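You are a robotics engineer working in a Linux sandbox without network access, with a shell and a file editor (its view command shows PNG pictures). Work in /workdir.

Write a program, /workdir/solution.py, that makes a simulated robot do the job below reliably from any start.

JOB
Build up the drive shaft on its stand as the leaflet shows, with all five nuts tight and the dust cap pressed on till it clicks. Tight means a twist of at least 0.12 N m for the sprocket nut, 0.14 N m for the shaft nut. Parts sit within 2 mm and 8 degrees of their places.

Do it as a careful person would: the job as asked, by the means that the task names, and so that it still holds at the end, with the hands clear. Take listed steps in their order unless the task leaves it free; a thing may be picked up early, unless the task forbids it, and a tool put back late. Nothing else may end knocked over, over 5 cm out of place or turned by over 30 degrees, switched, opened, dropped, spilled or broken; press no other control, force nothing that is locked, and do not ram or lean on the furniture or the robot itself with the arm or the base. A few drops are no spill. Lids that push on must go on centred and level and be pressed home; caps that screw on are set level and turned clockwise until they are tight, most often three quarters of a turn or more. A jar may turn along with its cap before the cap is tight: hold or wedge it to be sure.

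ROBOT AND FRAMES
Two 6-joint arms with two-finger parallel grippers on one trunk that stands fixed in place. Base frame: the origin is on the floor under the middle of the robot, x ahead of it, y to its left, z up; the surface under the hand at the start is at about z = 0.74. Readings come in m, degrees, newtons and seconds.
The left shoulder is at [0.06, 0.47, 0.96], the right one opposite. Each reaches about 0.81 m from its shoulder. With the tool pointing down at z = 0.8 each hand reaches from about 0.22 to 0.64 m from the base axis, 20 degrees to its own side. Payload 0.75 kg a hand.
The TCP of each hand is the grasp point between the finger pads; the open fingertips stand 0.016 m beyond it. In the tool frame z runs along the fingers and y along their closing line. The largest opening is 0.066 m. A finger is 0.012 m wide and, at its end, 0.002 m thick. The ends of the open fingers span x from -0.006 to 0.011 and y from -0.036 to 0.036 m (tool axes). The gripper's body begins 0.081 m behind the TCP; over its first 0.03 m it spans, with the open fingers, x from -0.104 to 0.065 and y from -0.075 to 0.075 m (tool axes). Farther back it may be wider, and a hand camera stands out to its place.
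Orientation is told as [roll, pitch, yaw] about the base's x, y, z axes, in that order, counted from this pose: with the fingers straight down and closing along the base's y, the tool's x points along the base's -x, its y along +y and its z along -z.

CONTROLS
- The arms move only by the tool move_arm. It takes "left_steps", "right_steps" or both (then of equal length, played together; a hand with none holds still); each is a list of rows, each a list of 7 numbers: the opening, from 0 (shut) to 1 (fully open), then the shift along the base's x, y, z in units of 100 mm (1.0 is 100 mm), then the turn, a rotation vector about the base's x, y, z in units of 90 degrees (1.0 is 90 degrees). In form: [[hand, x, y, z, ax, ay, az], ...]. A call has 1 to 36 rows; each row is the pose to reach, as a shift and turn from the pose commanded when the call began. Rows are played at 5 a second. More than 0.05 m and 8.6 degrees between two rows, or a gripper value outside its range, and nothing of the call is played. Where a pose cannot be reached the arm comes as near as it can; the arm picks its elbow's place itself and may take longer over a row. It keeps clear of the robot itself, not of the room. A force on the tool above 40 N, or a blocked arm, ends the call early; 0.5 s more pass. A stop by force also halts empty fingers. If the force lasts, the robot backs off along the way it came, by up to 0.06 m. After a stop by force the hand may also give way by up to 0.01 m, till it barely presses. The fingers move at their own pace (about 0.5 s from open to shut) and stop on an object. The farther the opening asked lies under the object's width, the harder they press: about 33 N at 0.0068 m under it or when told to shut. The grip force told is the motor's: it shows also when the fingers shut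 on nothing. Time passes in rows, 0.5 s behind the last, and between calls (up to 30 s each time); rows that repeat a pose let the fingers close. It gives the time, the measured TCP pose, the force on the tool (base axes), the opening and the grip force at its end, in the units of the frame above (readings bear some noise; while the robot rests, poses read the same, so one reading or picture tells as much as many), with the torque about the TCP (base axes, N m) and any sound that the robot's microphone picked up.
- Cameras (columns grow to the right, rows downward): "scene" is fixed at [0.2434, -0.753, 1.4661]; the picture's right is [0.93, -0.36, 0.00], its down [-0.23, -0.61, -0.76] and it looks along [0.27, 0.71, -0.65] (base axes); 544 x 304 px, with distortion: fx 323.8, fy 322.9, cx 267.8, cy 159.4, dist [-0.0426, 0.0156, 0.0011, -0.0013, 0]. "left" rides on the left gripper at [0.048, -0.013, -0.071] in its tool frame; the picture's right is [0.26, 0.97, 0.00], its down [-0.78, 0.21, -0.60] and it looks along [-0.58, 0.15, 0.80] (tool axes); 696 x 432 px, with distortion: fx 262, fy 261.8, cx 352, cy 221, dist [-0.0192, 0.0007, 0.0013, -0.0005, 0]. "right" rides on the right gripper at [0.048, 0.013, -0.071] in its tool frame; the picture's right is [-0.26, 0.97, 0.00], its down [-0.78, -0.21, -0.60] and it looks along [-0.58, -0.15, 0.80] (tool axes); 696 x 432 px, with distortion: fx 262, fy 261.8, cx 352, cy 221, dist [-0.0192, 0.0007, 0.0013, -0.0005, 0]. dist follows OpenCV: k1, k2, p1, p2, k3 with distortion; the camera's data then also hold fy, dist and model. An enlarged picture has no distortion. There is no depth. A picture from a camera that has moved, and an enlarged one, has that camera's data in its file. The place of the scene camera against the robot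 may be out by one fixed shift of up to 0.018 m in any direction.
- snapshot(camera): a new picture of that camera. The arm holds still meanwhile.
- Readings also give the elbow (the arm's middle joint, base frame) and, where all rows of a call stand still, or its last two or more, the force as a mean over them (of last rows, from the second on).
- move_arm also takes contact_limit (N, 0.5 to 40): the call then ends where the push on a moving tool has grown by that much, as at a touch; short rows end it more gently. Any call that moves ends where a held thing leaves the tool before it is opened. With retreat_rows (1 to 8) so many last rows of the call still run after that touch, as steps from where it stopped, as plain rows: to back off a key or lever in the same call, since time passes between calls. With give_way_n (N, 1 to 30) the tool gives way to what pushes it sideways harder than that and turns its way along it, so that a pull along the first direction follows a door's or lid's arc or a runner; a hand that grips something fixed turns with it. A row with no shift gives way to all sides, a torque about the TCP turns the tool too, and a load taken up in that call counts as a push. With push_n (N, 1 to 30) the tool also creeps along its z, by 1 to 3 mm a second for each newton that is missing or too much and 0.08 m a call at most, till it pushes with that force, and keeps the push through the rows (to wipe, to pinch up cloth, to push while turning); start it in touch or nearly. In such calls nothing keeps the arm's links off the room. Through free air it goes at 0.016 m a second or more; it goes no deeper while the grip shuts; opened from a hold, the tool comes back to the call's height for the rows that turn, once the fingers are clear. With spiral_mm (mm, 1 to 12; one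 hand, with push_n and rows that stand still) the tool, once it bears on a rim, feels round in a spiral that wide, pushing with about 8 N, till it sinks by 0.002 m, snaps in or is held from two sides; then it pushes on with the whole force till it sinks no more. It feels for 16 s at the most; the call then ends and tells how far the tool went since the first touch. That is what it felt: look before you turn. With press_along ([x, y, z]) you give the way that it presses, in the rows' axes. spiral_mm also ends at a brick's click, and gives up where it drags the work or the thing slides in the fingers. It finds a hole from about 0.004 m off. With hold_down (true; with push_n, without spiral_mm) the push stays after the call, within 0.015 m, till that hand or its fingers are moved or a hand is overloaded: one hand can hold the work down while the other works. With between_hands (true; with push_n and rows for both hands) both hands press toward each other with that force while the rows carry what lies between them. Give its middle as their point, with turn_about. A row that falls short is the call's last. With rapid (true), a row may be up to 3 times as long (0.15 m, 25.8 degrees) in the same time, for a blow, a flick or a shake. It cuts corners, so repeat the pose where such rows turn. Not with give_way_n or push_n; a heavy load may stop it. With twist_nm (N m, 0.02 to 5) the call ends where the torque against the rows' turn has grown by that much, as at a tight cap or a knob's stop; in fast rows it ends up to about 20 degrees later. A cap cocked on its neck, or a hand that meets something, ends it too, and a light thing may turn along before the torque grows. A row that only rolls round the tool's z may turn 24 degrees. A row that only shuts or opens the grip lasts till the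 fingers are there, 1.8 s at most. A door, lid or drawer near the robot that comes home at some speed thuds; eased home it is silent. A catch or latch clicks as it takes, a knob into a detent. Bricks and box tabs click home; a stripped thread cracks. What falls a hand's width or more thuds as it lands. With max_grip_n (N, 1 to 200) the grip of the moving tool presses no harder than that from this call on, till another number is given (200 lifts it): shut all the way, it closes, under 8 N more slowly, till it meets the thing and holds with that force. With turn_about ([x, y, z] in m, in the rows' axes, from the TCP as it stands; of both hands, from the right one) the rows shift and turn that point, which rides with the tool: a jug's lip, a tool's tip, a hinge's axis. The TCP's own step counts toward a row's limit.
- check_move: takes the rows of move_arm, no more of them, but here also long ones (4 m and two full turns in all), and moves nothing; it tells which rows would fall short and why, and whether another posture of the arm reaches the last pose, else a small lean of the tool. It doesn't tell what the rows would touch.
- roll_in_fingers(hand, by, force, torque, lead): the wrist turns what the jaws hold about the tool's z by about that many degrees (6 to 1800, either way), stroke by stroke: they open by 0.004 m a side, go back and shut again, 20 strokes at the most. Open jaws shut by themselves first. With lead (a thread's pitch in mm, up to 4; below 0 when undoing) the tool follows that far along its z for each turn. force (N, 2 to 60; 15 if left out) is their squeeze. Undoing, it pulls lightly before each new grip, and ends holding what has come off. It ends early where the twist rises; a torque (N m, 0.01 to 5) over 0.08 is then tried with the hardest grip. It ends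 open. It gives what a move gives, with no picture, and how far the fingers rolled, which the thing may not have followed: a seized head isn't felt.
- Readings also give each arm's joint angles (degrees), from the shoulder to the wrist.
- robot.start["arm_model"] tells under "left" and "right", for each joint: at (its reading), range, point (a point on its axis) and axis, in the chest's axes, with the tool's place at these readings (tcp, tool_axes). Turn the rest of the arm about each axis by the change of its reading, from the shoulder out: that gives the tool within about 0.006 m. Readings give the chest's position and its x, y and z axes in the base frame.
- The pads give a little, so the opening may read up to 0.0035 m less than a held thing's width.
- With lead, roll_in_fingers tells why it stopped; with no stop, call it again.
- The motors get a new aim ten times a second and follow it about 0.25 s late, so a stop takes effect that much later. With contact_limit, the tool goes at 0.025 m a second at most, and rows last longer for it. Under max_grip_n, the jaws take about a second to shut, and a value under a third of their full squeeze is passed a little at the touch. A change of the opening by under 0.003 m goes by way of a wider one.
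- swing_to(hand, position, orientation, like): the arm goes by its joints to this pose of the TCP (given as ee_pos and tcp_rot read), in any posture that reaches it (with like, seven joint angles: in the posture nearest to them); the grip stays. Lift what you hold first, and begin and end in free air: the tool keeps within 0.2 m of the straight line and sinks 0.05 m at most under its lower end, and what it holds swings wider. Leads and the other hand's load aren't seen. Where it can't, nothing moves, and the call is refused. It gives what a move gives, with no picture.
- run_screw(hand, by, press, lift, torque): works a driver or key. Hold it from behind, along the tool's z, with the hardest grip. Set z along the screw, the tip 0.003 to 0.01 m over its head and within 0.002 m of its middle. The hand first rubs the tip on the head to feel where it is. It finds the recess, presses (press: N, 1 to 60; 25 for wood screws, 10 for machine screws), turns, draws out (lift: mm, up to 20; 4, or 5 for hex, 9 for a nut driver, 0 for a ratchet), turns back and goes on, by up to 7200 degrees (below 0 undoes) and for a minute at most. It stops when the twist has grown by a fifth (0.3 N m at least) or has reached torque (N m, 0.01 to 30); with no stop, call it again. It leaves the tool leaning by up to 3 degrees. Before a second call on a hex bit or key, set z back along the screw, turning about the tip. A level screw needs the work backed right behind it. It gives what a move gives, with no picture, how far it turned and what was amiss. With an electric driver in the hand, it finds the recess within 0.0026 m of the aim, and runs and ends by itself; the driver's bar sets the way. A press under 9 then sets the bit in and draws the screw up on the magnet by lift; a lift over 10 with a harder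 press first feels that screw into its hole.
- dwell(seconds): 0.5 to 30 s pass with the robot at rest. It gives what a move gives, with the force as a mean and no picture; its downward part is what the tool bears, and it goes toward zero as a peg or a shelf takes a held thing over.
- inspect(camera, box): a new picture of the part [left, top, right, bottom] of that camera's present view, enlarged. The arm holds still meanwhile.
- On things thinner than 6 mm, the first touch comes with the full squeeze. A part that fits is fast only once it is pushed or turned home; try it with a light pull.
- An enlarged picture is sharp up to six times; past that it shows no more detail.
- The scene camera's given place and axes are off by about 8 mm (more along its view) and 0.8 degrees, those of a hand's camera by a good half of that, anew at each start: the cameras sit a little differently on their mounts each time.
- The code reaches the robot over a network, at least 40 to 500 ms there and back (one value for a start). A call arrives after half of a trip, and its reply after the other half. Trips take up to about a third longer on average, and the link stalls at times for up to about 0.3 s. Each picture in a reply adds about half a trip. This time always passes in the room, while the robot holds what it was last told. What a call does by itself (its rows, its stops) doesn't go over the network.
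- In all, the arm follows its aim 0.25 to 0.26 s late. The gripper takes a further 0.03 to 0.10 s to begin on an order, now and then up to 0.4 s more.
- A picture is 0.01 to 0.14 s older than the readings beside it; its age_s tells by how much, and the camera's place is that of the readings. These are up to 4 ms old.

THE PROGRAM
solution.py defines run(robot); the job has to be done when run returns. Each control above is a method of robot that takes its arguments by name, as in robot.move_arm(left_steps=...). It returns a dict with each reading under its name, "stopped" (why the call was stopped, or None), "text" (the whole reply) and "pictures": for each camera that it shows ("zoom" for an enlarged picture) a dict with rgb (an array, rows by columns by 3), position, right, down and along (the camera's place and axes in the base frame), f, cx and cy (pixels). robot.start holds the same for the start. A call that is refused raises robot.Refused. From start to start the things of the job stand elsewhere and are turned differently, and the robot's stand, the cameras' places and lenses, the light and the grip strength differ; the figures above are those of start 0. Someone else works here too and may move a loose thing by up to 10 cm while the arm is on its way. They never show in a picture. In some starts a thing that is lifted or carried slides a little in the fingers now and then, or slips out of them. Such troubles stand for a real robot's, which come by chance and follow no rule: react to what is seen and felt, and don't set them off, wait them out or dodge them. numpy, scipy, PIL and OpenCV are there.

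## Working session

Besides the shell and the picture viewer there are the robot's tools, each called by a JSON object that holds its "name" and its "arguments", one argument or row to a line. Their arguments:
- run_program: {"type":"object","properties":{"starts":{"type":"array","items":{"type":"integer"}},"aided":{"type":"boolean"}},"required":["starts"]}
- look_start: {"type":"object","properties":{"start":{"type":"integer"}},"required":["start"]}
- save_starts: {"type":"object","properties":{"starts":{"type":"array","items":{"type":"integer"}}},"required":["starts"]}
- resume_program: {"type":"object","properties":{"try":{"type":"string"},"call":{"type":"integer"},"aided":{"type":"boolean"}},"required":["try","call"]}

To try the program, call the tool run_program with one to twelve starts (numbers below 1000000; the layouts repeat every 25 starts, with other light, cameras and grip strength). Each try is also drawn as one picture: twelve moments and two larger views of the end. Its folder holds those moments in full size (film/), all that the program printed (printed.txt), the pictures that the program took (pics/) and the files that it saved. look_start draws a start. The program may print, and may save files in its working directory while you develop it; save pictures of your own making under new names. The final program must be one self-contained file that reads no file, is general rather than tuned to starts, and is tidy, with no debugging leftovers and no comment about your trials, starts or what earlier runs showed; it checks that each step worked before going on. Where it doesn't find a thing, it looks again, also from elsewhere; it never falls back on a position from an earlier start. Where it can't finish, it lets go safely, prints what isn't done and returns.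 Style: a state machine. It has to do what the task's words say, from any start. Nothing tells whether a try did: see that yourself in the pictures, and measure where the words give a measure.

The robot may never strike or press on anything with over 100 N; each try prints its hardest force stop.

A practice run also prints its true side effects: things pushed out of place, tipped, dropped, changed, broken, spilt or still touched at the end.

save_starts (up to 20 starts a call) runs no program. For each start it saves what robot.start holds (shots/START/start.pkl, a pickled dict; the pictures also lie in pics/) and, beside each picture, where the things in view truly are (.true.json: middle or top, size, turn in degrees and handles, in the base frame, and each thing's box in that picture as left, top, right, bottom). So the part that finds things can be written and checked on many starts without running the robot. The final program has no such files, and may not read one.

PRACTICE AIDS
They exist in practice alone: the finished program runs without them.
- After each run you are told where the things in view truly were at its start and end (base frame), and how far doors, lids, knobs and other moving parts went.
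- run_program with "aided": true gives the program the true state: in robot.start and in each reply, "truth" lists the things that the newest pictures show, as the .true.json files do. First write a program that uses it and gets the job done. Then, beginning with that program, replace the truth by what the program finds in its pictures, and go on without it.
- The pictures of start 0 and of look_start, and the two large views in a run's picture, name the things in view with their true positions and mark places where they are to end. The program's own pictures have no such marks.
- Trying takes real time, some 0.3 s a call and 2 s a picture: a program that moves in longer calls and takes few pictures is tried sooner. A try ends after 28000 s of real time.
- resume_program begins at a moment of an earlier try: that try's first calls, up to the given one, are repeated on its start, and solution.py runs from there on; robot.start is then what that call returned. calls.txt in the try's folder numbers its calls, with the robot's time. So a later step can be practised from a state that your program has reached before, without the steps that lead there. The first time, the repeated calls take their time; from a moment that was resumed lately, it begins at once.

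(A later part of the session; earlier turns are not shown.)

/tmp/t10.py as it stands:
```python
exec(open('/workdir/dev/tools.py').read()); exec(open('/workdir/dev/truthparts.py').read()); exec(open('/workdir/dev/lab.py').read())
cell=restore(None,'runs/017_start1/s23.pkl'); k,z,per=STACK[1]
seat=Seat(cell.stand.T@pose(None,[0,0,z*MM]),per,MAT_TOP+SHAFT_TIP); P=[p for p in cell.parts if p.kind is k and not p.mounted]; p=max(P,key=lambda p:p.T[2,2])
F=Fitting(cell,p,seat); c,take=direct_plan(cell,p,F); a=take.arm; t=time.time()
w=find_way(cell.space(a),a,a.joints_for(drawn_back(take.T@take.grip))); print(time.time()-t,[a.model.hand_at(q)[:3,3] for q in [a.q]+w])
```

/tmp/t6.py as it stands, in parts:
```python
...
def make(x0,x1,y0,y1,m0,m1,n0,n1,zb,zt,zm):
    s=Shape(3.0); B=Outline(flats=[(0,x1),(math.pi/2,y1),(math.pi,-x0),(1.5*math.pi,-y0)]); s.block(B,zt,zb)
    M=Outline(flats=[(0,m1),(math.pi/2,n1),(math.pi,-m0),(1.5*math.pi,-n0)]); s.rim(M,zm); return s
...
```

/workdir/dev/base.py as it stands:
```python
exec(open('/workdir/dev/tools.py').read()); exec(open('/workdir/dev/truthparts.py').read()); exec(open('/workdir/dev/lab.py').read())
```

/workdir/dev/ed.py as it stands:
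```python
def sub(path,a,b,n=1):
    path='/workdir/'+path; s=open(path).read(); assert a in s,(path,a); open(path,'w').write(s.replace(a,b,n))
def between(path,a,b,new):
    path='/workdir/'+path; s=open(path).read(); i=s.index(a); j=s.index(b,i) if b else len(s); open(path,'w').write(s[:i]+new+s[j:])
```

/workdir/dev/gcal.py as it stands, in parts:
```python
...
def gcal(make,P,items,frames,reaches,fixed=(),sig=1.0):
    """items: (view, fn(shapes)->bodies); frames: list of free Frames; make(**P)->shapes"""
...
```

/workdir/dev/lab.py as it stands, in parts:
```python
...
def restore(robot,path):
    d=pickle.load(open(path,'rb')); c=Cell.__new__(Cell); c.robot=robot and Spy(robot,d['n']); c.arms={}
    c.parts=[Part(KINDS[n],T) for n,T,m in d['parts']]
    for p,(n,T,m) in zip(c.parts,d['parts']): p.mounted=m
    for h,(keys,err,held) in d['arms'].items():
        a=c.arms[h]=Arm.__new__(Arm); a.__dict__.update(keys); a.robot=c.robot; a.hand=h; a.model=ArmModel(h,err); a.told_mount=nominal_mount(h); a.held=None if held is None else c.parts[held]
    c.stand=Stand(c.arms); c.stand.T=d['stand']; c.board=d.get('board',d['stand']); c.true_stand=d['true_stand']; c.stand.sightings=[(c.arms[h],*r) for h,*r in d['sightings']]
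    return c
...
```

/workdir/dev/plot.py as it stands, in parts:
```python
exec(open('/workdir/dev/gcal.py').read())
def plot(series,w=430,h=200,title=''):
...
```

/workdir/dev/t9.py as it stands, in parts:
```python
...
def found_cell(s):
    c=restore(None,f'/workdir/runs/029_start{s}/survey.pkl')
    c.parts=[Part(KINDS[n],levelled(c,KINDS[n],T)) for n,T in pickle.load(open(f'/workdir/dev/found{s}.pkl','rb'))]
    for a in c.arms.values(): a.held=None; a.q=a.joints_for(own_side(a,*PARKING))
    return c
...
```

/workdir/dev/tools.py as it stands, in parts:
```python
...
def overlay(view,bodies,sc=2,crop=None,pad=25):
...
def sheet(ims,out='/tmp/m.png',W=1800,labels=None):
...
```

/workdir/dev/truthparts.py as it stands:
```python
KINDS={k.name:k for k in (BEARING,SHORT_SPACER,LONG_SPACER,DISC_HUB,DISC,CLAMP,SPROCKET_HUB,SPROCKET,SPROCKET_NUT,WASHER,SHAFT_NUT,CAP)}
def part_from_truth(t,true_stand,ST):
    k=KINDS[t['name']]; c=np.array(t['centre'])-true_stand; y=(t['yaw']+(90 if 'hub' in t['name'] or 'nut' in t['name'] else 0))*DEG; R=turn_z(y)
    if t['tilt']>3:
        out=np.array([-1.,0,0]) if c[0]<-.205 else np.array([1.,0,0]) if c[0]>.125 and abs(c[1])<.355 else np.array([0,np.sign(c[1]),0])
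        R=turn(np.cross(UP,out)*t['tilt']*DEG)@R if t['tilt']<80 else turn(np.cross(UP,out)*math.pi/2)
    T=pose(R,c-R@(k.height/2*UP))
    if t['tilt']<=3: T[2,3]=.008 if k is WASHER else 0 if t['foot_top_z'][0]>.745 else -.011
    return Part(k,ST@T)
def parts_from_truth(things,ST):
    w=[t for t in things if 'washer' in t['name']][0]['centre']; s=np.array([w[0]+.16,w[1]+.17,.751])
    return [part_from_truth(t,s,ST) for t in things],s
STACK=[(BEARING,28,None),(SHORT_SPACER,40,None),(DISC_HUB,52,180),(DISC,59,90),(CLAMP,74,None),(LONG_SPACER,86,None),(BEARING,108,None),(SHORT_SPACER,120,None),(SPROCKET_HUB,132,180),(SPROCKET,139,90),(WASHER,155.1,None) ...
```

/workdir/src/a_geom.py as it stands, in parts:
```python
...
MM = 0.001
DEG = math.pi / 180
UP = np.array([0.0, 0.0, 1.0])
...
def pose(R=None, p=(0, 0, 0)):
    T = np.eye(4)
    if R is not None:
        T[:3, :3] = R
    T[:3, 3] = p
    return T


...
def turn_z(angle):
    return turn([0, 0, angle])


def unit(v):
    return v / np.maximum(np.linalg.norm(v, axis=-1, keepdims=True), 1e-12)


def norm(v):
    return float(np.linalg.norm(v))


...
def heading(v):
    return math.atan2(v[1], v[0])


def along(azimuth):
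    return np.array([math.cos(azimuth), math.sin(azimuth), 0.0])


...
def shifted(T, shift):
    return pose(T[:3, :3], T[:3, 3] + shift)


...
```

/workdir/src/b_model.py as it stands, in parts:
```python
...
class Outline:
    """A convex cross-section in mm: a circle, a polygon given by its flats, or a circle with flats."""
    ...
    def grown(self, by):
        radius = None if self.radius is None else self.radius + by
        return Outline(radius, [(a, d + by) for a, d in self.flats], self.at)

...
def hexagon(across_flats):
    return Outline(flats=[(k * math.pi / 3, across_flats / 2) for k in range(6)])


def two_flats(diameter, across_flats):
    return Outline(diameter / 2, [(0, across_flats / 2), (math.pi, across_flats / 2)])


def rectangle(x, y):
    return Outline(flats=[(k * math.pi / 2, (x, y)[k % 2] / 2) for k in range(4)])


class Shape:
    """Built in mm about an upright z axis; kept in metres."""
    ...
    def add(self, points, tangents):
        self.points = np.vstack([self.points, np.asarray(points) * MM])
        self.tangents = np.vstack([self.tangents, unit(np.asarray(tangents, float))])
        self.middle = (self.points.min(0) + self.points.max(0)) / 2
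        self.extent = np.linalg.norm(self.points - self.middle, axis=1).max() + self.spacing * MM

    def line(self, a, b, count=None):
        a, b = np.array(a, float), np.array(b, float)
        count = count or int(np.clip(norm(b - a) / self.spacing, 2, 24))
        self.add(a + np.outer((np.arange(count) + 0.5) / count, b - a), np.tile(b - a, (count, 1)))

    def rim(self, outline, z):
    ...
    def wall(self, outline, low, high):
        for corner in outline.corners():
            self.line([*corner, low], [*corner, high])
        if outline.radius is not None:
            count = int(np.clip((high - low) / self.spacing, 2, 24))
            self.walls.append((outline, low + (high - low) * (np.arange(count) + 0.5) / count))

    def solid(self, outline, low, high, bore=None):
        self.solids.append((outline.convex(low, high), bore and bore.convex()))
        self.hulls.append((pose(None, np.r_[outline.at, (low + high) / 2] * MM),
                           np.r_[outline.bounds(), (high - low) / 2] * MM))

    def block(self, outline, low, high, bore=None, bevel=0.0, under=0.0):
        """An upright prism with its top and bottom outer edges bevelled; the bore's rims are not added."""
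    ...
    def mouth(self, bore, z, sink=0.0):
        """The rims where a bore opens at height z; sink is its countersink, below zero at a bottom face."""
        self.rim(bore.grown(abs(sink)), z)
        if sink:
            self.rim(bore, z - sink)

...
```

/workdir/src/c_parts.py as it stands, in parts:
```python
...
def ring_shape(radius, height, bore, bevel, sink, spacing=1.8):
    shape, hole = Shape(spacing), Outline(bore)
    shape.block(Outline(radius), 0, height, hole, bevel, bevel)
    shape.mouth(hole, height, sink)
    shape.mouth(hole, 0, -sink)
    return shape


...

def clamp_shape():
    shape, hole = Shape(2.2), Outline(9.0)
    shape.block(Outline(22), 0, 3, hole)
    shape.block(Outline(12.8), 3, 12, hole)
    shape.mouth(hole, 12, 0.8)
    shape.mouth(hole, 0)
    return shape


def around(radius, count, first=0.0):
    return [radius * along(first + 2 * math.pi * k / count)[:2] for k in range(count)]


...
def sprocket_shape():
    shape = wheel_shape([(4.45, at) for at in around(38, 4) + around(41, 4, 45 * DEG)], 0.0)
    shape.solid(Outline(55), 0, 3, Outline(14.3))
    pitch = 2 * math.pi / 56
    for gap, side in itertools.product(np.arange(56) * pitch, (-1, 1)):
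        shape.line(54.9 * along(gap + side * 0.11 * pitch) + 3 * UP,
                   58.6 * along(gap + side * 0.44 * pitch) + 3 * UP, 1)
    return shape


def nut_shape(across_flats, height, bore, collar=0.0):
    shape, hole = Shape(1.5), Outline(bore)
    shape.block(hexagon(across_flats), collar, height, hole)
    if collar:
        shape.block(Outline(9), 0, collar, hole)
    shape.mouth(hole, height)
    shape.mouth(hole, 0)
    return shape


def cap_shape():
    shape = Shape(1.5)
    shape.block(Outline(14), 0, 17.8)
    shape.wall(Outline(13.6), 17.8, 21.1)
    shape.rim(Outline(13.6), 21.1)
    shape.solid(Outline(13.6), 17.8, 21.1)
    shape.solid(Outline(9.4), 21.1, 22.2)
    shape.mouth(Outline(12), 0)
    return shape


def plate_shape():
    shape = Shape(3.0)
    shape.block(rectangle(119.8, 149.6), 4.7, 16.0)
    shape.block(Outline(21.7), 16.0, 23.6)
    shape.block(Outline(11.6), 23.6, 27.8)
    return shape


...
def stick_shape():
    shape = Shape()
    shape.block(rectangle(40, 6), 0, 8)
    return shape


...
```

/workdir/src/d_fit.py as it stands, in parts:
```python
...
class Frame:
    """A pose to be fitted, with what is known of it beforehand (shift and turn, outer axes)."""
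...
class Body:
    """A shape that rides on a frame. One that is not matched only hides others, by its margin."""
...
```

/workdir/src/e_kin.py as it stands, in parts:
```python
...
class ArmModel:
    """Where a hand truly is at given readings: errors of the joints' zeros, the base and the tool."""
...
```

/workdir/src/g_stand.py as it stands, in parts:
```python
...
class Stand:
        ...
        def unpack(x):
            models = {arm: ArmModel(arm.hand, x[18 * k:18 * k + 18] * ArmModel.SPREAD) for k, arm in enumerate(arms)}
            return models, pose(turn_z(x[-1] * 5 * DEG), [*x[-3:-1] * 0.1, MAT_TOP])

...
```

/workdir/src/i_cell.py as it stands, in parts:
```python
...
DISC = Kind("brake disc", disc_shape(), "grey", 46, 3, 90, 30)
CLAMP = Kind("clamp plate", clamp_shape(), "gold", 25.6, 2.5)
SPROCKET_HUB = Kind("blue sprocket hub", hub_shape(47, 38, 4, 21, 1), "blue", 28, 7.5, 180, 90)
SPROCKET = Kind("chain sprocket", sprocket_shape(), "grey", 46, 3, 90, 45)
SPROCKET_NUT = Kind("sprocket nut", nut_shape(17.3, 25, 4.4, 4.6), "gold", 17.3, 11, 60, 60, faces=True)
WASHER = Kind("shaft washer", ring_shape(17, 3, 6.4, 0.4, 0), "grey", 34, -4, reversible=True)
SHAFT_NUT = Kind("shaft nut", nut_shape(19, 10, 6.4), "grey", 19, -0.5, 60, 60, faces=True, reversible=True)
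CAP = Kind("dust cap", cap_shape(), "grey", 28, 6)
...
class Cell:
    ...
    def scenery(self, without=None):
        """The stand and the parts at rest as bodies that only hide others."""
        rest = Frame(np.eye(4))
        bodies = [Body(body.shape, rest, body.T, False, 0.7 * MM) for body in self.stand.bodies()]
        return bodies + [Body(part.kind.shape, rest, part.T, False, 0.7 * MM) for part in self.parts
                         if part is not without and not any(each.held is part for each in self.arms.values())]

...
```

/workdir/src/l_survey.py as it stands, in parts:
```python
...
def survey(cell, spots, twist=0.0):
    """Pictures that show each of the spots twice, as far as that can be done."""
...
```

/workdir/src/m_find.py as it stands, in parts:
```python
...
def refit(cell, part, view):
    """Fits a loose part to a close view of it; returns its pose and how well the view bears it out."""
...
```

```bash
cd /workdir; cat dev/x12.py dev/x15.py dev/gcal.py dev/t13.py dev/t12.py; cat dev/x16.py
```

```text
def hi_truth(cell,name):
    th=cell.robot.truth['things'] if isinstance(cell.robot.truth,dict) else cell.robot.truth
    return [(((np.array(t['centre'])-cell.true_stand)*1e3).round(1).tolist(),t['yaw'],t['tilt']) for t in th if name in t['name']]
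def arc(arm,c,H,a0,a1,z0,z1,step=7.5):
    return [arm.joints_for(shifted(turned_about(H,c,[0,0,(a0+s*(a1-a0))*DEG]),(z0+s*(z1-z0))*UP)) for s in eased(abs(a1-a0)/step)]
def spin_fit(cell,part,view,shift,tilt):
    was=part.T; R=[]
    for s in (0,20,40):
        part.T=was@pose(turn_z(s*DEG)); R.append(fit_part(cell,part,[view],shift,tilt,10*DEG))
    part.T=was; print('   spins',[(round(heading(T[:,0])/DEG%60),round(sc,2)) for T,sc in R]); return max(R,key=lambda r:r[1])
def put(cell,arm,part,F,width,depths):
    grip=inv(arm.hold); cost,T,short=F.best(arm,grip,width); 
    goal=T@grip; rise=F.seat.entry-T[2,3]; print(' mount',round(cost,2),short,(arm.joints_for(goal)/DEG).round())
    cell.travel(arm,shifted(goal,(rise+.02)*UP)); top=shifted(goal,(rise+.004)*UP); arm.move(top,.012)
    print(' hold',round(measure_hold(cell,arm),2)); goal=T@inv(arm.hold); top=shifted(goal,(rise+.004)*UP); arm.settle(top,(.7,.7,2))
    for h in depths:
        g=shifted(goal,(rise-h*MM)*UP); arm.move(g,.004,learn=False); print('  down',h,(difference(g,arm.T)*U)[:3],arm.force,'bottom',((arm.T@arm.hold)[2,3]-MAT_TOP)*1e3)
        if cell.robot.last.get('stopped') or arm.force[2]>28 or 'click' in cell.robot.last['text']: break
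    arm.look(T[:3,3]+.015*UP,.03); print(hi_truth(cell,part.kind.name)); cell.goal=g
def run(robot):
    cell=restore(robot,'/workdir/runs/020_start1/s139.pkl'); get=lambda k:[p for p in cell.parts if p.kind is k][0]
    seat=lambda z,tw=0:Seat(cell.stand.T@pose(None,[0,0,z*MM]),None,MAT_TOP+SHAFT_TIP,tw*DEG)
    do(cell,get(WASHER),seat(155.1))
    nut=get(SHAFT_NUT); save(cell,'e0'); F=Fitting(cell,nut,seat(160)); c,take=direct_plan(cell,nut,F); arm=take.arm
    cell.park(cell.other(arm)); cell.travel(arm,drawn_back(take.T@take.grip),take.gaps[0]); nut.T=spin_fit(cell,nut,arm.look(nut.centre,.022),.002,5*DEG)[0]
    do(cell,nut,seat(172,45),lambda *a:put(*a,(1,4,7))); arm=[a for a in cell.arms.values() if a.held][0]
    c=cell.stand.point(.17); H=shifted(cell.goal,.002*UP)
    arm.follow(arc(arm,c,H,0,-45,0,0),learn=False); print(' turned',arm.force,arm.torque,arm.gap); nut.T=arm.T@arm.hold; arm.held=None; nut.mounted=True
    arm.set_gap(.032); arm.move(withdrawn(arm.T,.02),.012); v=arm.look(nut.centre,.025); nut.T,sc=spin_fit(cell,nut,v,.001,2*DEG); print(' nut',(nut.T[:3,3]-cell.stand.point(0))*1e3,hi_truth(cell,'shaft nut'))
    draw('nut',v,[Body(nut.kind.shape,Frame(nut.T))]+v.fingers); save(cell,'e1')
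    radial=heading(c-shoulder(arm.hand)); az=radial+60*DEG; flats=heading(nut.T[:,0])+30*DEG; a0=-((az-flats)%(60*DEG))/DEG
    H=pose(None,[*c[:2],nut.T[2,3]])@grip_pose(-.0005,az,35*DEG); z=0
    print([strain_along(arm,[turned_about(H,c,[0,0,a*DEG])]) for a in (0,-60,-120)],a0)
    arm.move(turned_about(H,c,[0,0,a0*DEG]),.012); arm.set_gap(.008); print(arm.gap); arm.follow(arc(arm,c,H,a0,-120,0,0),learn=False,twist_nm=.2); print(arm.torque,arm.gap)
    pitch=1.5*MM
    for k in range(24):
        r=[]
        for j in range(2):
            back=arc(arm,c,H,-120,0,z,z,24); fwd=arc(arm,c,H,0,-120,z,z-pitch/3,24)
            r+=[(arc(arm,c,H,-121,-120,z,z)[-1],.032)]+[(q,.032) for q in back]+[(back[-1],.032),(back[-1],.008)]+[(q,.008) for q in fwd]+[(fwd[-1],.008)]; z-=pitch/3
        st=arm.cycle(r,rapid=True,twist_nm=.2); print('s',k,len(r),arm.reply['time_s'],arm.force,arm.torque,arm.gap,round((arm.T[2,3]-MAT_TOP)*1e3,1))
        if k%3==0 or st or arm.gap>.0192:
            arm.look(c,.03); t=hi_truth(cell,'shaft nut'); print('   ',t); z=MAT_TOP+t[0][0][2]*MM-.005-nut.T[2,3]
            if t[0][0][2]<164 and (st or arm.gap>.0192): break
    print(arm.reply['text'][:300])
    q0=arm.q.copy(); arm.set_gap(.032); print('after open',(arm.q-q0)/DEG); g=withdrawn(arm.T); arm.move(g,.012); print('withdrawn',difference(g,arm.T)*U)
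    nut.T=cell.stand.T@pose(None,[0,0,.158]); save(cell,'e2')
    cap=get(CAP); log=[]
    for az,dip in ((20,25),(50,60)):
        a=cell.arms['right']; cell.park(cell.arms['left']); cell.travel(a,viewing_pose(a,cap.centre,az*DEG,dip*DEG,.17,0,15*DEG),.066); v=a.look(cap.centre,.025); log.append((v.T,v.picture))
    pickle.dump(log,open('cap.pkl','wb')); print(hi_truth(cell,'cap'))
    do(cell,cap,seat(158),lambda *a:put(*a,(6,12,18,22,27,33,40,48,56)))
    print(cell.robot.last['text'][:200]); save(cell,'e3')
def hi_truth(cell,name):
    th=cell.robot.truth['things'] if isinstance(cell.robot.truth,dict) else cell.robot.truth
    return [(((np.array(t['centre'])-cell.true_stand)*1e3).round(1).tolist(),t['yaw'],t['tilt']) for t in th if name in t['name']]
def arc(arm,c,H,a0,a1,z0,z1,step=7.5):
    return [arm.joints_for(shifted(turned_about(H,c,[0,0,(a0+s*(a1-a0))*DEG]),(z0+s*(z1-z0))*UP)) for s in eased(abs(a1-a0)/step)]
def spin_fit(cell,part,view,shift,tilt):
    was=part.T; R=[]
    for s in (0,20,40):
        part.T=was@pose(turn_z(s*DEG)); R.append(fit_part(cell,part,[view],shift,tilt,10*DEG))
    part.T=was; print('   spins',[(round(heading(T[:,0])/DEG%60),round(sc,2)) for T,sc in R]); return max(R,key=lambda r:r[1])
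def put(cell,arm,part,F,width,depths):
    grip=inv(arm.hold); cost,T,short=F.best(arm,grip,width); 
    goal=T@grip; rise=F.seat.entry-T[2,3]; print(' mount',round(cost,2),short,(arm.joints_for(goal)/DEG).round())
    cell.travel(arm,shifted(goal,(rise+.02)*UP)); top=shifted(goal,(rise+.004)*UP); arm.move(top,.012)
    print(' hold',round(measure_hold(cell,arm),2)); goal=T@inv(arm.hold); top=shifted(goal,(rise+.004)*UP); arm.settle(top,(.7,.7,2))
    for h in depths:
        g=shifted(goal,(rise-h*MM)*UP); arm.move(g,.004,learn=False); print('  down',h,(difference(g,arm.T)*U)[:3],arm.force,'bottom',((arm.T@arm.hold)[2,3]-MAT_TOP)*1e3)
        if cell.robot.last.get('stopped') or arm.force[2]>28 or 'click' in cell.robot.last['text']: break
    arm.look(T[:3,3]+.015*UP,.03); print(hi_truth(cell,part.kind.name)); cell.goal=g
def run(robot):
    cell=restore(robot,'/workdir/runs/025_start1/e2.pkl'); get=lambda k:[p for p in cell.parts if p.kind is k][0]
    S0=cell.stand.T; cell.stand.T=nudged(S0,np.array([.011,.007,0,0,0,-9*DEG]))
    for p in cell.parts:
        if p.mounted: p.T=cell.stand.T@inv(S0)@p.T
    cap=get(CAP); seat=Seat(cell.stand.T@pose(None,[0,0,.158]),None,MAT_TOP+SHAFT_TIP)
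    do(cell,cap,seat,lambda *a:put(*a,(6,12,18)))
    arm=[a for a in cell.arms.values() if a.held][0]; H=arm.T
    def show(tag,look=False):
        t=''
        if look:
            arm.look(cap.centre if 0 else seat.T[:3,3]+.01*UP,.03); th=cell.robot.truth; th=th['things'] if isinstance(th,dict) else th; t=[(x['centre'],x['foot_top_z'],x['size'],x['tilt']) for x in th if 'cap' in x['name']]
        print(tag,round(((arm.T@arm.hold)[2,3]-MAT_TOP)*1e3,2),difference(H,arm.T)*U,arm.force,t)
    show('start',True); save(cell,'c0')
    for F in (2,5,8,12,16): arm.push(F,H); show('push %d'%F,F in (5,16))
    arm.push(0,H); show('relax')
    for F in (-3,-6): arm.push(F,shifted(H,.003*UP)); show('pull %d'%F,True)
    arm.move(H,.004,learn=False); show('back')
    for a in (30,-30,0):
        H2=turned_about(H,seat.T[:3,3],[0,0,a*DEG]); arm.push(0,H2); arm.push(10,H2); show('turn %d'%a,True)
    arm.push(0,H); arm.set_gap(.038); arm.move(withdrawn(H),.012); show('end',True)
exec(open('/workdir/dev/tools.py').read())
from scipy.spatial import cKDTree
def gcal(make,P,items,frames,reaches,fixed=(),sig=1.0):
    """items: (view, fn(shapes)->bodies); frames: list of free Frames; make(**P)->shapes"""
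    P=dict(P); P0=dict(P); keys=[k for k in P if k not in fixed]; slot={id(f):slice(6*k,6*k+6) for k,f in enumerate(frames)}; n=6*len(frames); N=n+len(keys)
    for reach in reaches:
        S=make(**P); Sk=[make(**{**P,k:P[k]+1e-4}) for k in keys]; rows=[]
        for v,fn in items:
            B=fn(S); Bk=[fn(s) for s in Sk]
            for bi,b in enumerate(B):
                if not b.matched: continue
                pts,px,nr,gr=visible_edges(v,b,B)
                if not len(pts): continue
                eye=carry(inv(b.T),v.T[:3,3]); E0=carry(b.T,b.shape.edges(eye)[0]); idx=cKDTree(E0).query(pts)[1]
                J=np.zeros((len(pts),N))
                for f,sg in ((b.frame,1),(v.frame,-1)):
                    if id(f) in slot: J[:,slot[id(f)]]+=sg*pose_jacobian(pts,gr,f)
                for j,bk in enumerate(Bk):
                    if bk[bi].shape is b.shape and np.allclose(bk[bi].T,b.T,atol=1e-12): continue
                    E1=carry(bk[bi].T,bk[bi].shape.edges(eye)[0])
                    if len(E1)==len(E0): J[:,n+j]=((E1-E0)[idx]*gr).sum(1)/1e-4
                span=float(np.clip(reach*v.scale_at(pts.mean(0)),2.5,70))
                rows.append((J,*edges_across(v,px,nr,span),np.tile([span,.6],(len(pts),1))))
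        J,pl,st,w=(np.vstack(c) for c in zip(*rows))
        pr,pu=prior_terms(frames,slot,()); prior=np.zeros((N,N)); prior[:n,:n]=pr; prior[n:,n:]=np.eye(len(keys))/sig**2
        pull=np.r_[pu,[(P0[k]-P[k])/sig**2 for k in keys]]; step=np.zeros(N)
        for share in np.geomspace(.45,.16,7):
            width=np.maximum(w[:,:1]*share,w[:,1:])
            m=st*np.exp(-.5*((pl-(J@step)[:,None])/width)**2); m/=(m.sum(1,keepdims=True)+.12)*(2*width)**2
            H=prior+J.T@(J*m.sum(1,keepdims=True)); step=np.linalg.solve(H,pull+J.T@(m*pl).sum(1))
        for f in frames: f.T=nudged(f.T,step[slot[id(f)]])
        for j,k in enumerate(keys): P[k]+=step[n+j]
    sd=np.sqrt(np.diag(np.linalg.inv(H)))[n:]
    print({k:(round(float(P[k]),2),round(float(s),2)) for k,s in zip(keys,sd)})
    return P
def toolT(r,h): return pose(Rotation.from_euler('xyz',r[h+'_tcp_rot'],degrees=True).as_matrix()@np.diag([-1.,1,-1]),r[h+'_ee_pos'])
U=np.array([1e3,1e3,1e3,57.3,57.3,57.3])
exec(open('/workdir/dev/t9.py').read().replace("__name__=='__main__'","0"))
import collections
D=collections.defaultdict(list)
for s in STARTS:
    c,V,C,th=load(s); c.parts=found_cell(s).parts
    for k,v in C.items():
        tp=c.true_parts[k]; p=min(c.parts,key=lambda p:norm(p.centre-tp.centre))
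        if p.T[2,2]<.9999: continue
        T,sc=refit(c,p,v)
        if sc<.45: continue
        T,sc=fit_shape(p.kind,T,[v],c.scenery(p),3*MM,1*DEG); e=((T@p.kind.middle)[:3,3]-tp.centre)*1e3; r=tp.centre-v.T[:3,3]; h=unit(r*[1,1,0]); dip=math.atan2(-r[2],norm(r[:2]))
        D[p.kind.name].append([e@h,e[2],e@unit(r),e@(h*math.sin(dip)+UP*math.cos(dip)),dip/DEG,norm(r)*1e3,s,SIDES[v.arm.hand]])
for n,L in D.items(): L=np.array(L); print(f'{n:18s}',len(L),'out,z,ray,perp,dip,dist',L.mean(0)[:6],'sd',L.std(0)[:4])
A=np.vstack([np.array(L)-np.r_[np.mean(L,0)[:4],0,0,0,0] for L in D.values()])
for s in STARTS: print(s,*[A[(A[:,6]==s)&(A[:,7]==h)].mean(0)[:4] for h in (1,-1)])
exec(open('/workdir/dev/data.py').read())
import collections
D=collections.defaultdict(list); ims=[];labs=[]
for s in map(int,sys.argv[1:]):
    c,V,C,th=load(s); c.parts=[Part(KINDS[n],levelled(c,KINDS[n],T)) for n,T in pickle.load(open(f'/tmp/found{s}.pkl','rb'))]
    for k,v in C.items():
        tp=c.true_parts[k]; p=min(c.parts,key=lambda p:norm(p.centre-tp.centre)); T,sc=refit(c,p,v); e=((T@p.kind.middle)[:3,3]-tp.centre)*1e3
        yaw=wrap(heading(T[:,0])-heading(tp.T[:,0])+30*DEG*p.kind.faces,p.kind.period)/DEG if p.kind.period and not p.lying else 0; dt=angle_between(T[:3,2],p.T[:3,2])/DEG
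        if sc<.5 or norm(e)>3 or abs(yaw)>3 or dt>4: print(s,p.kind.name,round(sc,2),e,round(yaw),round(dt),th[k]['tilt']); ims.append(overlay(v,[Body(p.kind.shape,Frame(T))],1)[::2,::2]); labs.append(f'{s} {p.kind.name} {sc:.2f}')
        if sc>.4: D[p.kind.name].append([sc,*e,yaw,dt])
for n,L in D.items(): L=np.array(L); print(f'{n:18s}',len(L),'min',L[:,0].min().round(2),'mean',L.mean(0),'sd',L.std(0)[1:])
sheet(ims,W=1800,labels=labs)
def run(robot):
    robot=Spy(robot); cell=Cell(robot); first=things_of(robot); log=[]; seen={}
    look=Arm.look
    def spied(self,*a):
        v=look(self,*a); log.append(pack(v,truth=things_of(robot),tag=cell.tag,n=robot.n)); return v
    Arm.look=spied; cell.tag='cal'
    calibrate(cell); del log[:]; cell.true_stand=parts_from_truth(first,cell.stand.T)[1]; save(cell,'cal'); cell.tag='survey'
    try:
        survey(cell,table_spots(cell))
        things=[]
        for t in first+[t for d in log for t in d['truth']]:
            if t['name'] in KINDS and not any(u['name']==t['name'] and norm(np.subtract(u['centre'],t['centre']))<.012 for u in things): things.append(t)
        print(len(things),'things',(cell.stand.T[:3,3]-cell.true_stand)*1e3)
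        cell.parts=parts_from_truth(things,cell.stand.T)[0]; save(cell,'survey'); space=cell.space(); plan=[]
        for k,p in enumerate(cell.parts):
            good=[t for t in takes(cell,p) if abs(p.T[2,2])<.4 or t.lean>=(20+10*(k%3))*DEG]
            take=next((t for t in good[:200] if take_cost(space,t) is not None),None)
            if take: plan.append((take.arm.hand,p.centre[1],k,take))
            else: print('no take',p.kind.name,p.centre)
        for _,_,k,take in sorted(plan,key=lambda x:x[:3]):
            p=cell.parts[k]; cell.tag=k
            try: cell.travel(take.arm,drawn_back(take.T@take.grip),take.gaps[0]); take.arm.look(p.centre,p.kind.radius+.012)
            except Trouble as e: print(p.kind.name,e)
            now=[t for t in things_of(robot) if t['name']==p.kind.name]; d=min([norm(np.subtract(t['centre'],things[k]['centre'])) for t in now]+[9])
            if d>.003: print('moved',p.kind.name,things[k]['centre'],[(t['centre'],t['tilt']) for t in now],robot.n)
    finally:
        pickle.dump((log,things),open('log.pkl','wb'))
```

```bash
cd /workdir; cat > /tmp/e1.py <<'EOF'
exec(open('/workdir/dev/ed.py').read())
between('src/c_parts.py','def plate_shape():','def stick_shape():','''def plate_shape():
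    shape = Shape(3.0)
    shape.block(rectangle(119.8, 149.6), 3.6, 14.9)
    shape.block(Outline(21.7), 14.9, 22.5)
    shape.block(Outline(11.6), 22.5, 26.7)
    return shape


def shaft_shape():
    shape, bar, thread = Shape(1.5), two_flats(16.7, 13.7), Outline(5.2)
    shape.wall(bar, 28, 124)
    shape.wall(bar, 124, 151.4)
    shape.solid(bar, 26.7, 151.7)
    shape.rim(bar, 151.7)
    shape.rim(bar.grown(-1.7), 154)
    shape.solid(bar.grown(-1.7), 151.7, 154)
    shape.wall(thread, 155, 174.4)
    shape.solid(thread, 154, 175.1)
    shape.rim(Outline(4.7), 175.1)
    return shape


''')
EOF
cat dev/ed.py; python3 /tmp/e1.py; grep -n "def stick_shape" src/c_parts.py
cat > dev/data.py <<'EOF'
exec(open('/workdir/dev/base.py').read())
STARTS=[25,26,27,29,30,31,32,33,34,35,36]
def lowered(c):
    for a in c.arms.values():
        e=a.model.errors.copy(); e[8]-=.0011; a.model=ArmModel(a.hand,e)
    return c
def load(s):
    c=lowered(restore(None,f'/workdir/runs/029_start{s}/survey.pkl')); log,things=pickle.load(open(f'/workdir/runs/029_start{s}/log.pkl','rb'))
    for d in log: d['T']=shifted(d['T'],-.0011*UP)
    c.true_parts=c.parts; c.parts=[]; c.log=[]
    return c,[unpack(c,d) for d in log if d['tag']=='survey'],{d['tag']:unpack(c,d) for d in log if d['tag']!='survey'},things
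EOF
export OMP_NUM_THREADS=1; time python3 dev/t13.py; python3 - <<'EOF'
import pickle
log,things=pickle.load(open('/workdir/runs/029_start25/log.pkl','rb'))
seen=set()
for t in things:
    if t['name'] not in seen and t['tilt']<3: seen.add(t['name']); print(t['name'],t['size'],t['foot_top_z'],t['yaw'])
EOF
```

```text
def sub(path,a,b,n=1):
    path='/workdir/'+path; s=open(path).read(); assert a in s,(path,a); open(path,'w').write(s.replace(a,b,n))
def between(path,a,b,new):
    path='/workdir/'+path; s=open(path).read(); i=s.index(a); j=s.index(b,i) if b else len(s); open(path,'w').write(s[:i]+new+s[j:])
117:def stick_shape():
red disc hub       8 out,z,ray,perp,dip,dist [ -0.69   0.08  -0.59  -0.37  37.97 116.71] sd [0.31 0.35 0.42 0.18]
short spacer       18 out,z,ray,perp,dip,dist [ -0.37   0.1   -0.33  -0.19  45.25 120.48] sd [0.39 0.36 0.48 0.23]
sprocket nut       42 out,z,ray,perp,dip,dist [  1.45  -1.46   2.09  -0.03  44.65 120.13] sd [0.71 0.48 0.61 0.52]
chain sprocket     8 out,z,ray,perp,dip,dist [  0.69  -0.41   0.74   0.25  48.31 118.49] sd [0.47 0.48 0.37 0.58]
shaft washer       11 out,z,ray,perp,dip,dist [ -0.12  -0.37   0.16  -0.34  45.17 119.54] sd [0.4  0.23 0.27 0.38]
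blue sprocket hub  10 out,z,ray,perp,dip,dist [ -0.3   -0.04  -0.22  -0.21  36.58 114.23] sd [0.65 0.55 0.36 0.77]
shaft nut          9 out,z,ray,perp,dip,dist [  0.02  -0.87   0.66  -0.54  49.2  121.85] sd [0.41 0.35 0.33 0.45]
long spacer        5 out,z,ray,perp,dip,dist [ -0.54  -0.2   -0.31  -0.49  37.26 120.18] sd [0.77 0.47 0.85 0.29]
ball bearing       12 out,z,ray,perp,dip,dist [ -0.42   0.44  -0.59  -0.08  54.36 125.07] sd [0.55 0.39 0.44 0.52]
brake disc         8 out,z,ray,perp,dip,dist [ -0.39   0.39  -0.55  -0.08  52.29 120.49] sd [0.36 0.25 0.23 0.37]
clamp plate        8 out,z,ray,perp,dip,dist [  0.5   -1.03   1.06  -0.39  43.96 120.88] sd [0.34 0.61 0.62 0.37]
dust cap           1 out,z,ray,perp,dip,dist [  0.52  -1.08   1.17  -0.23  53.1  120.63] sd [0. 0. 0. 0.]
25 [ 0.19 -0.15  0.23 -0.01] [-0.25 -0.06 -0.14 -0.3 ]
26 [-0.33 -0.29 -0.01 -0.37] [0.77 0.32 0.37 0.69]
27 [ 0.02  0.13 -0.06  0.13] [ 0.31 -0.5   0.54 -0.22]
29 [-0.49  0.04 -0.35 -0.31] [ 0.54 -0.16  0.5   0.22]
30 [ 0.14  0.2  -0.02  0.13] [-0.13  0.32 -0.32  0.14]
31 [ 0.45 -0.42  0.6   0.02] [0.72 0.45 0.16 0.84]
32 [-0.14 -0.02 -0.08 -0.09] [-0.01  0.12 -0.1   0.04]
33 [-0.07  0.18 -0.15  0.1 ] [-0.23  0.03 -0.22 -0.1 ]
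34 [-0.16  0.49 -0.5   0.23] [-0.21 -0.28  0.06 -0.3 ]
35 [-0.36 -0.22 -0.08 -0.35] [-0.49 -0.6   0.08 -0.71]
36 [0.45 0.1  0.18 0.37] [-0.01  0.25 -0.18  0.21]
short spacer [0.025, 0.025, 0.012] [0.751, 0.763] -17.0
red disc hub [0.074, 0.074, 0.022] [0.751, 0.773] 9.0
blue sprocket hub [0.094, 0.094, 0.022] [0.751, 0.773] -71.0
chain sprocket [0.114, 0.114, 0.015] [0.751, 0.766] 164.0
shaft washer [0.034, 0.034, 0.003] [0.759, 0.762] -99.0
sprocket nut [0.018, 0.02, 0.025] [0.74, 0.765] -132.0
shaft nut [0.019, 0.022, 0.01] [0.751, 0.761] 10.0
real	0m44.416s
user	0m43.494s
sys	0m0.410s
```

```bash
cd /workdir; cat > dev/t14.py <<'EOF'
exec(open('/workdir/dev/t9.py').read().replace("__name__=='__main__'","0"))
src=open('/workdir/dev/gcal.py').read(); exec(src[src.index('from scipy'):])
import collections
D=collections.defaultdict(list)
for s in STARTS:
    c,V,C,th=load(s); c.parts=found_cell(s).parts
    for k,v in C.items():
        tp=c.true_parts[k]; p=min(c.parts,key=lambda p:norm(p.centre-tp.centre))
        if p.kind not in (SPROCKET_NUT,CLAMP,CAP,SPROCKET,SHAFT_NUT,WASHER) or p.lying: continue
        T,sc=refit(c,p,v)
        if sc<.45: continue
        if p.T[2,2]>.9999: T=pose(turn_z(heading(T[:,0])),tp.T[:3,3])
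        else: T=shifted(T,tp.centre-(T@p.kind.middle)[:3,3])
        v.tensors={}; v.frame.T=shifted(v.frame.T,.0003*unit(tp.centre-v.T[:3,3]))
        D[p.kind.name].append((v,T,c.scenery(p),p.T[2,2]>.9999))
def go(name,make,P,fixed=()):
    fr=[Frame(T,.5*MM,(.3 if flat else 3)*DEG,3*DEG,.3*MM) for v,T,h,flat in D[name]]
    items=[(v,(lambda f,h:lambda S:[Body(S,f),*h])(f,h)) for (v,T,h,_),f in zip(D[name],fr)]
    print(name,len(fr),end=' '); P=gcal(make,P,items,fr,np.array([1.5,1,.6,.4,.4])*MM,fixed,.7)
    print('   mean shift',np.mean([[(f.T-f.prior)[:3,3]@unit(f.T[:3,3]-v.T[:3,3]),(f.T-f.prior)[2,3]] for f,(v,*_) in zip(fr,D[name])],0)*1e3)
    S=make(**P); sheet([overlay(v,[Body(S,f)],2,True) for f,(v,*_) in list(zip(fr,D[name]))[:3]],f'/tmp/d_{name.replace(" ","_")}.png',2400)
    for v,*_ in D[name]: v.tensors={}
def nut(af,h,bore,col,cr,z0):
    shape, hole = Shape(1.5), Outline(bore)
    shape.block(hexagon(af), col, h, hole); shape.block(Outline(cr), z0, col, hole); shape.mouth(hole, h); return shape
go('sprocket nut',nut,dict(af=17.1,h=25,bore=4.4,col=4.6,cr=8.9,z0=0))
def snut(af,h,bore,z0):
    shape, hole = Shape(1.5), Outline(bore)
    shape.block(hexagon(af), z0, h, hole); shape.mouth(hole, h); return shape
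go('shaft nut',snut,dict(af=19,h=10,bore=6.4,z0=0))
def clamp(R,t,r,h,b,s,z0):
    shape, hole = Shape(2.2), Outline(b)
    shape.block(Outline(R), z0, t, hole); shape.block(Outline(r), t, h, hole); shape.mouth(hole, h, s); return shape
go('clamp plate',clamp,dict(R=22,t=3,r=12.8,h=12,b=9,s=.8,z0=0))
def cap(R,h1,r,h2,z0):
    shape = Shape(1.5); shape.block(Outline(R), z0, h1); shape.wall(Outline(r), h1, h2); shape.rim(Outline(r), h2); shape.solid(Outline(r), h1, h2); return shape
go('dust cap',cap,dict(R=14,h1=17.8,r=13.6,h2=21.1,z0=0))
def spr(R,h,b,rh,c1,c2,t0,t1,z):
    shape, hole = Shape(2.8), Outline(b); shape.block(Outline(R), z, h, hole); shape.mouth(hole, h)
    for at in around(c1,4)+around(c2,4,45*DEG): shape.rim(Outline(rh,at=at),z)
    shape.solid(Outline(55), 0, z, Outline(14.3)); pitch = 2 * math.pi / 56
    for gap, side in itertools.product(np.arange(56) * pitch, (-1, 1)):
        shape.line(t0 * along(gap + side * 0.11 * pitch) + z * UP, t1 * along(gap + side * 0.44 * pitch) + z * UP, 1)
    return shape
go('chain sprocket',spr,dict(R=23,h=15,b=14.3,rh=4.45,c1=38,c2=41,t0=54.9,t1=58.6,z=3),('c1',))
go('shaft washer',lambda R,h,b,bev:ring_shape(R,h,b,bev,0),dict(R=17,h=3,b=6.4,bev=.4))
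EOF
export OMP_NUM_THREADS=1; time python3 dev/t14.py
```

```text
sprocket nut 42 {'af': (16.99, 0.02), 'h': (24.77, 0.08), 'bore': (4.32, 0.01), 'col': (5.12, 0.09), 'cr': (8.79, 0.01), 'z0': (0.19, 0.1)}
   mean shift [0. 0.]
shaft nut 10 {'af': (19.06, 0.04), 'h': (9.22, 0.17), 'bore': (6.32, 0.02), 'z0': (-0.35, 0.19)}
   mean shift [-0.05 -0.02]
clamp plate 10 {'R': (21.62, 0.04), 't': (2.57, 0.16), 'r': (12.55, 0.02), 'h': (11.6, 0.15), 'b': (8.76, 0.02), 's': (0.84, 0.02), 'z0': (-0.7, 0.17)}
   mean shift [-0.02 -0.03]
dust cap 1 {'R': (14.05, 0.07), 'h1': (18.17, 0.35), 'r': (13.58, 0.07), 'h2': (20.48, 0.33), 'z0': (0.13, 0.4)}
   mean shift [-0.01 -0.02]
chain sprocket 10 {'R': (22.95, 0.03), 'h': (14.64, 0.12), 'b': (14.33, 0.04), 'rh': (4.44, 0.02), 'c2': (40.97, 0.05), 't0': (54.09, 0.48), 't1': (57.84, 0.51), 'z': (3.1, 0.12)}
   mean shift [ 0.16 -0.01]
shaft washer 11 {'R': (17.03, 0.02), 'h': (1.99, 0.02), 'b': (6.34, 0.01), 'bev': (0.01, 0.01)}
   mean shift [0.02 0.01]
real	0m30.398s
user	0m28.086s
sys	0m1.229s
```

```bash
cd /workdir; cat > /tmp/e1.py <<'EOF'
exec(open('/workdir/dev/ed.py').read())
f='src/c_parts.py'
between(f,'def clamp_shape():','def around','''def clamp_shape():
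    shape, hole = Shape(2.2), Outline(8.75)
    shape.block(Outline(21.6), 0, 2.9, hole)
    shape.block(Outline(12.55), 2.9, 11.8, hole)
    shape.mouth(hole, 11.8, 0.85)
    shape.mouth(hole, 0)
    return shape


''')
sub(f,'54.9 * along','54.1 * along'); sub(f,'58.6 * along','57.8 * along'); sub(f,'shape.solid(Outline(55), 0, 3','shape.solid(Outline(54), 0, 3')
sub(f,'shape.block(Outline(9), 0, collar, hole)','shape.block(Outline(8.8), 0, collar, hole)')
between(f,'def cap_shape():','def plate_shape','''def cap_shape():
    shape = Shape(1.5)
    shape.block(Outline(14), 0, 18.0)
    shape.wall(Outline(13.6), 18.0, 20.7)
    shape.rim(Outline(13.6), 20.7)
    shape.solid(Outline(13.6), 18.0, 20.7)
    shape.solid(Outline(9.4), 20.7, 22.0)
    shape.mouth(Outline(12), 0)
    return shape


''')
f='src/i_cell.py'
sub(f,'nut_shape(17.3, 25, 4.4, 4.6), "gold", 17.3, 11','nut_shape(17, 24.8, 4.32, 5.0), "gold", 17, 11')
sub(f,'nut_shape(19, 10, 6.4)','nut_shape(19.05, 9.5, 6.33)')
sub(f,'"gold", 25.6, 2.5','"gold", 25, 2.5')
EOF
python3 /tmp/e1.py; export OMP_NUM_THREADS=1; python3 dev/t13.py | head -12; cat dev/t10.py
```

```text
red disc hub       8 out,z,ray,perp,dip,dist [ -0.69   0.08  -0.59  -0.37  37.97 116.71] sd [0.31 0.35 0.42 0.18]
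short spacer       18 out,z,ray,perp,dip,dist [ -0.37   0.1   -0.33  -0.19  45.25 120.48] sd [0.39 0.36 0.48 0.23]
sprocket nut       42 out,z,ray,perp,dip,dist [  0.04  -0.04   0.06  -0.02  44.68 120.2 ] sd [0.61 0.47 0.58 0.5 ]
chain sprocket     8 out,z,ray,perp,dip,dist [  0.23   0.17   0.     0.28  48.31 118.49] sd [0.49 0.49 0.39 0.57]
shaft washer       11 out,z,ray,perp,dip,dist [ -0.12  -0.37   0.16  -0.34  45.17 119.54] sd [0.4  0.23 0.27 0.38]
blue sprocket hub  10 out,z,ray,perp,dip,dist [ -0.3   -0.04  -0.22  -0.21  36.58 114.23] sd [0.65 0.55 0.36 0.77]
shaft nut          9 out,z,ray,perp,dip,dist [ -0.48   0.    -0.33  -0.32  49.28 122.04] sd [0.47 0.37 0.43 0.44]
long spacer        5 out,z,ray,perp,dip,dist [ -0.54  -0.2   -0.31  -0.49  37.26 120.18] sd [0.77 0.47 0.85 0.29]
ball bearing       12 out,z,ray,perp,dip,dist [ -0.42   0.44  -0.59  -0.08  54.36 125.07] sd [0.55 0.39 0.44 0.52]
brake disc         8 out,z,ray,perp,dip,dist [ -0.39   0.39  -0.55  -0.08  52.29 120.49] sd [0.36 0.25 0.23 0.37]
clamp plate        8 out,z,ray,perp,dip,dist [ -1.01   0.59  -1.15  -0.29  43.99 120.94] sd [0.35 0.69 0.65 0.36]
dust cap           1 out,z,ray,perp,dip,dist [ -0.06  -0.15   0.08  -0.13  53.13 120.71] sd [0. 0. 0. 0.]
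exec(open('/workdir/dev/data.py').read())
ALL=[BEARING,SHORT_SPACER,DISC_HUB,DISC,CLAMP,LONG_SPACER,BEARING,SHORT_SPACER,SPROCKET_HUB,SPROCKET]+[SPROCKET_NUT]*4+[WASHER,SHAFT_NUT,CAP]
ims=[];labs=[]
for s in map(int,sys.argv[1:]):
    c,V,C,th=load(s); c.log=[]; t=time.time(); find_parts(c,V,table_spots(c)); print('start',s,len(c.parts),'parts',round(time.time()-t),'s',len(c.log),'fits')
    for k,tp in enumerate(c.true_parts):
        d=[norm(p.centre-tp.centre) if p.kind is tp.kind else 9 for p in c.parts]; p=c.parts[int(np.argmin(d))]
        rivals=[(round(sc,2),q.kind.name[:9],round(math.acos(q.T[2,2])/DEG)) for sc,q in sorted(c.log,key=lambda x:-x[0]) if norm(q.centre-tp.centre)<.015 and (q.kind is not p.kind or angle_between(q.T[:3,2],p.T[:3,2])>.2 or min(d)>.01)][:2]
        if min(d)>.01: print('  MISSED',tp.kind.name,tp.centre,th[k]['tilt'],rivals); continue
        e=(p.centre-tp.centre)*1e3; tilt=math.acos(p.T[2,2])/DEG; yaw=wrap(heading(p.T[:,0])-heading(tp.T[:,0]),p.kind.period)/DEG if p.kind.period else 0
        if p.score<.47 or norm(e)>3.5 or abs(min(tilt,180-tilt)-th[k]['tilt'])>4 or rivals and rivals[0][0]>p.score-.1 or abs(yaw)>6 and not p.kind.faces: print(f'  {p.kind.name[:12]:12s} {p.score:.2f} e',e.round(1),f'tilt {tilt:.0f}/{th[k]["tilt"]} yaw {yaw:.0f}',rivals)
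    false=[(round(sc,2),q.kind.name[:9]) for sc,q in sorted(c.log,key=lambda x:-x[0]) if all(norm(q.centre-p.centre)>.015 for p in c.parts)][:3]; print('  best false',false)
    pickle.dump([(p.kind.name,p.T) for p in c.parts],open(f'/tmp/found{s}.pkl','wb'))
```

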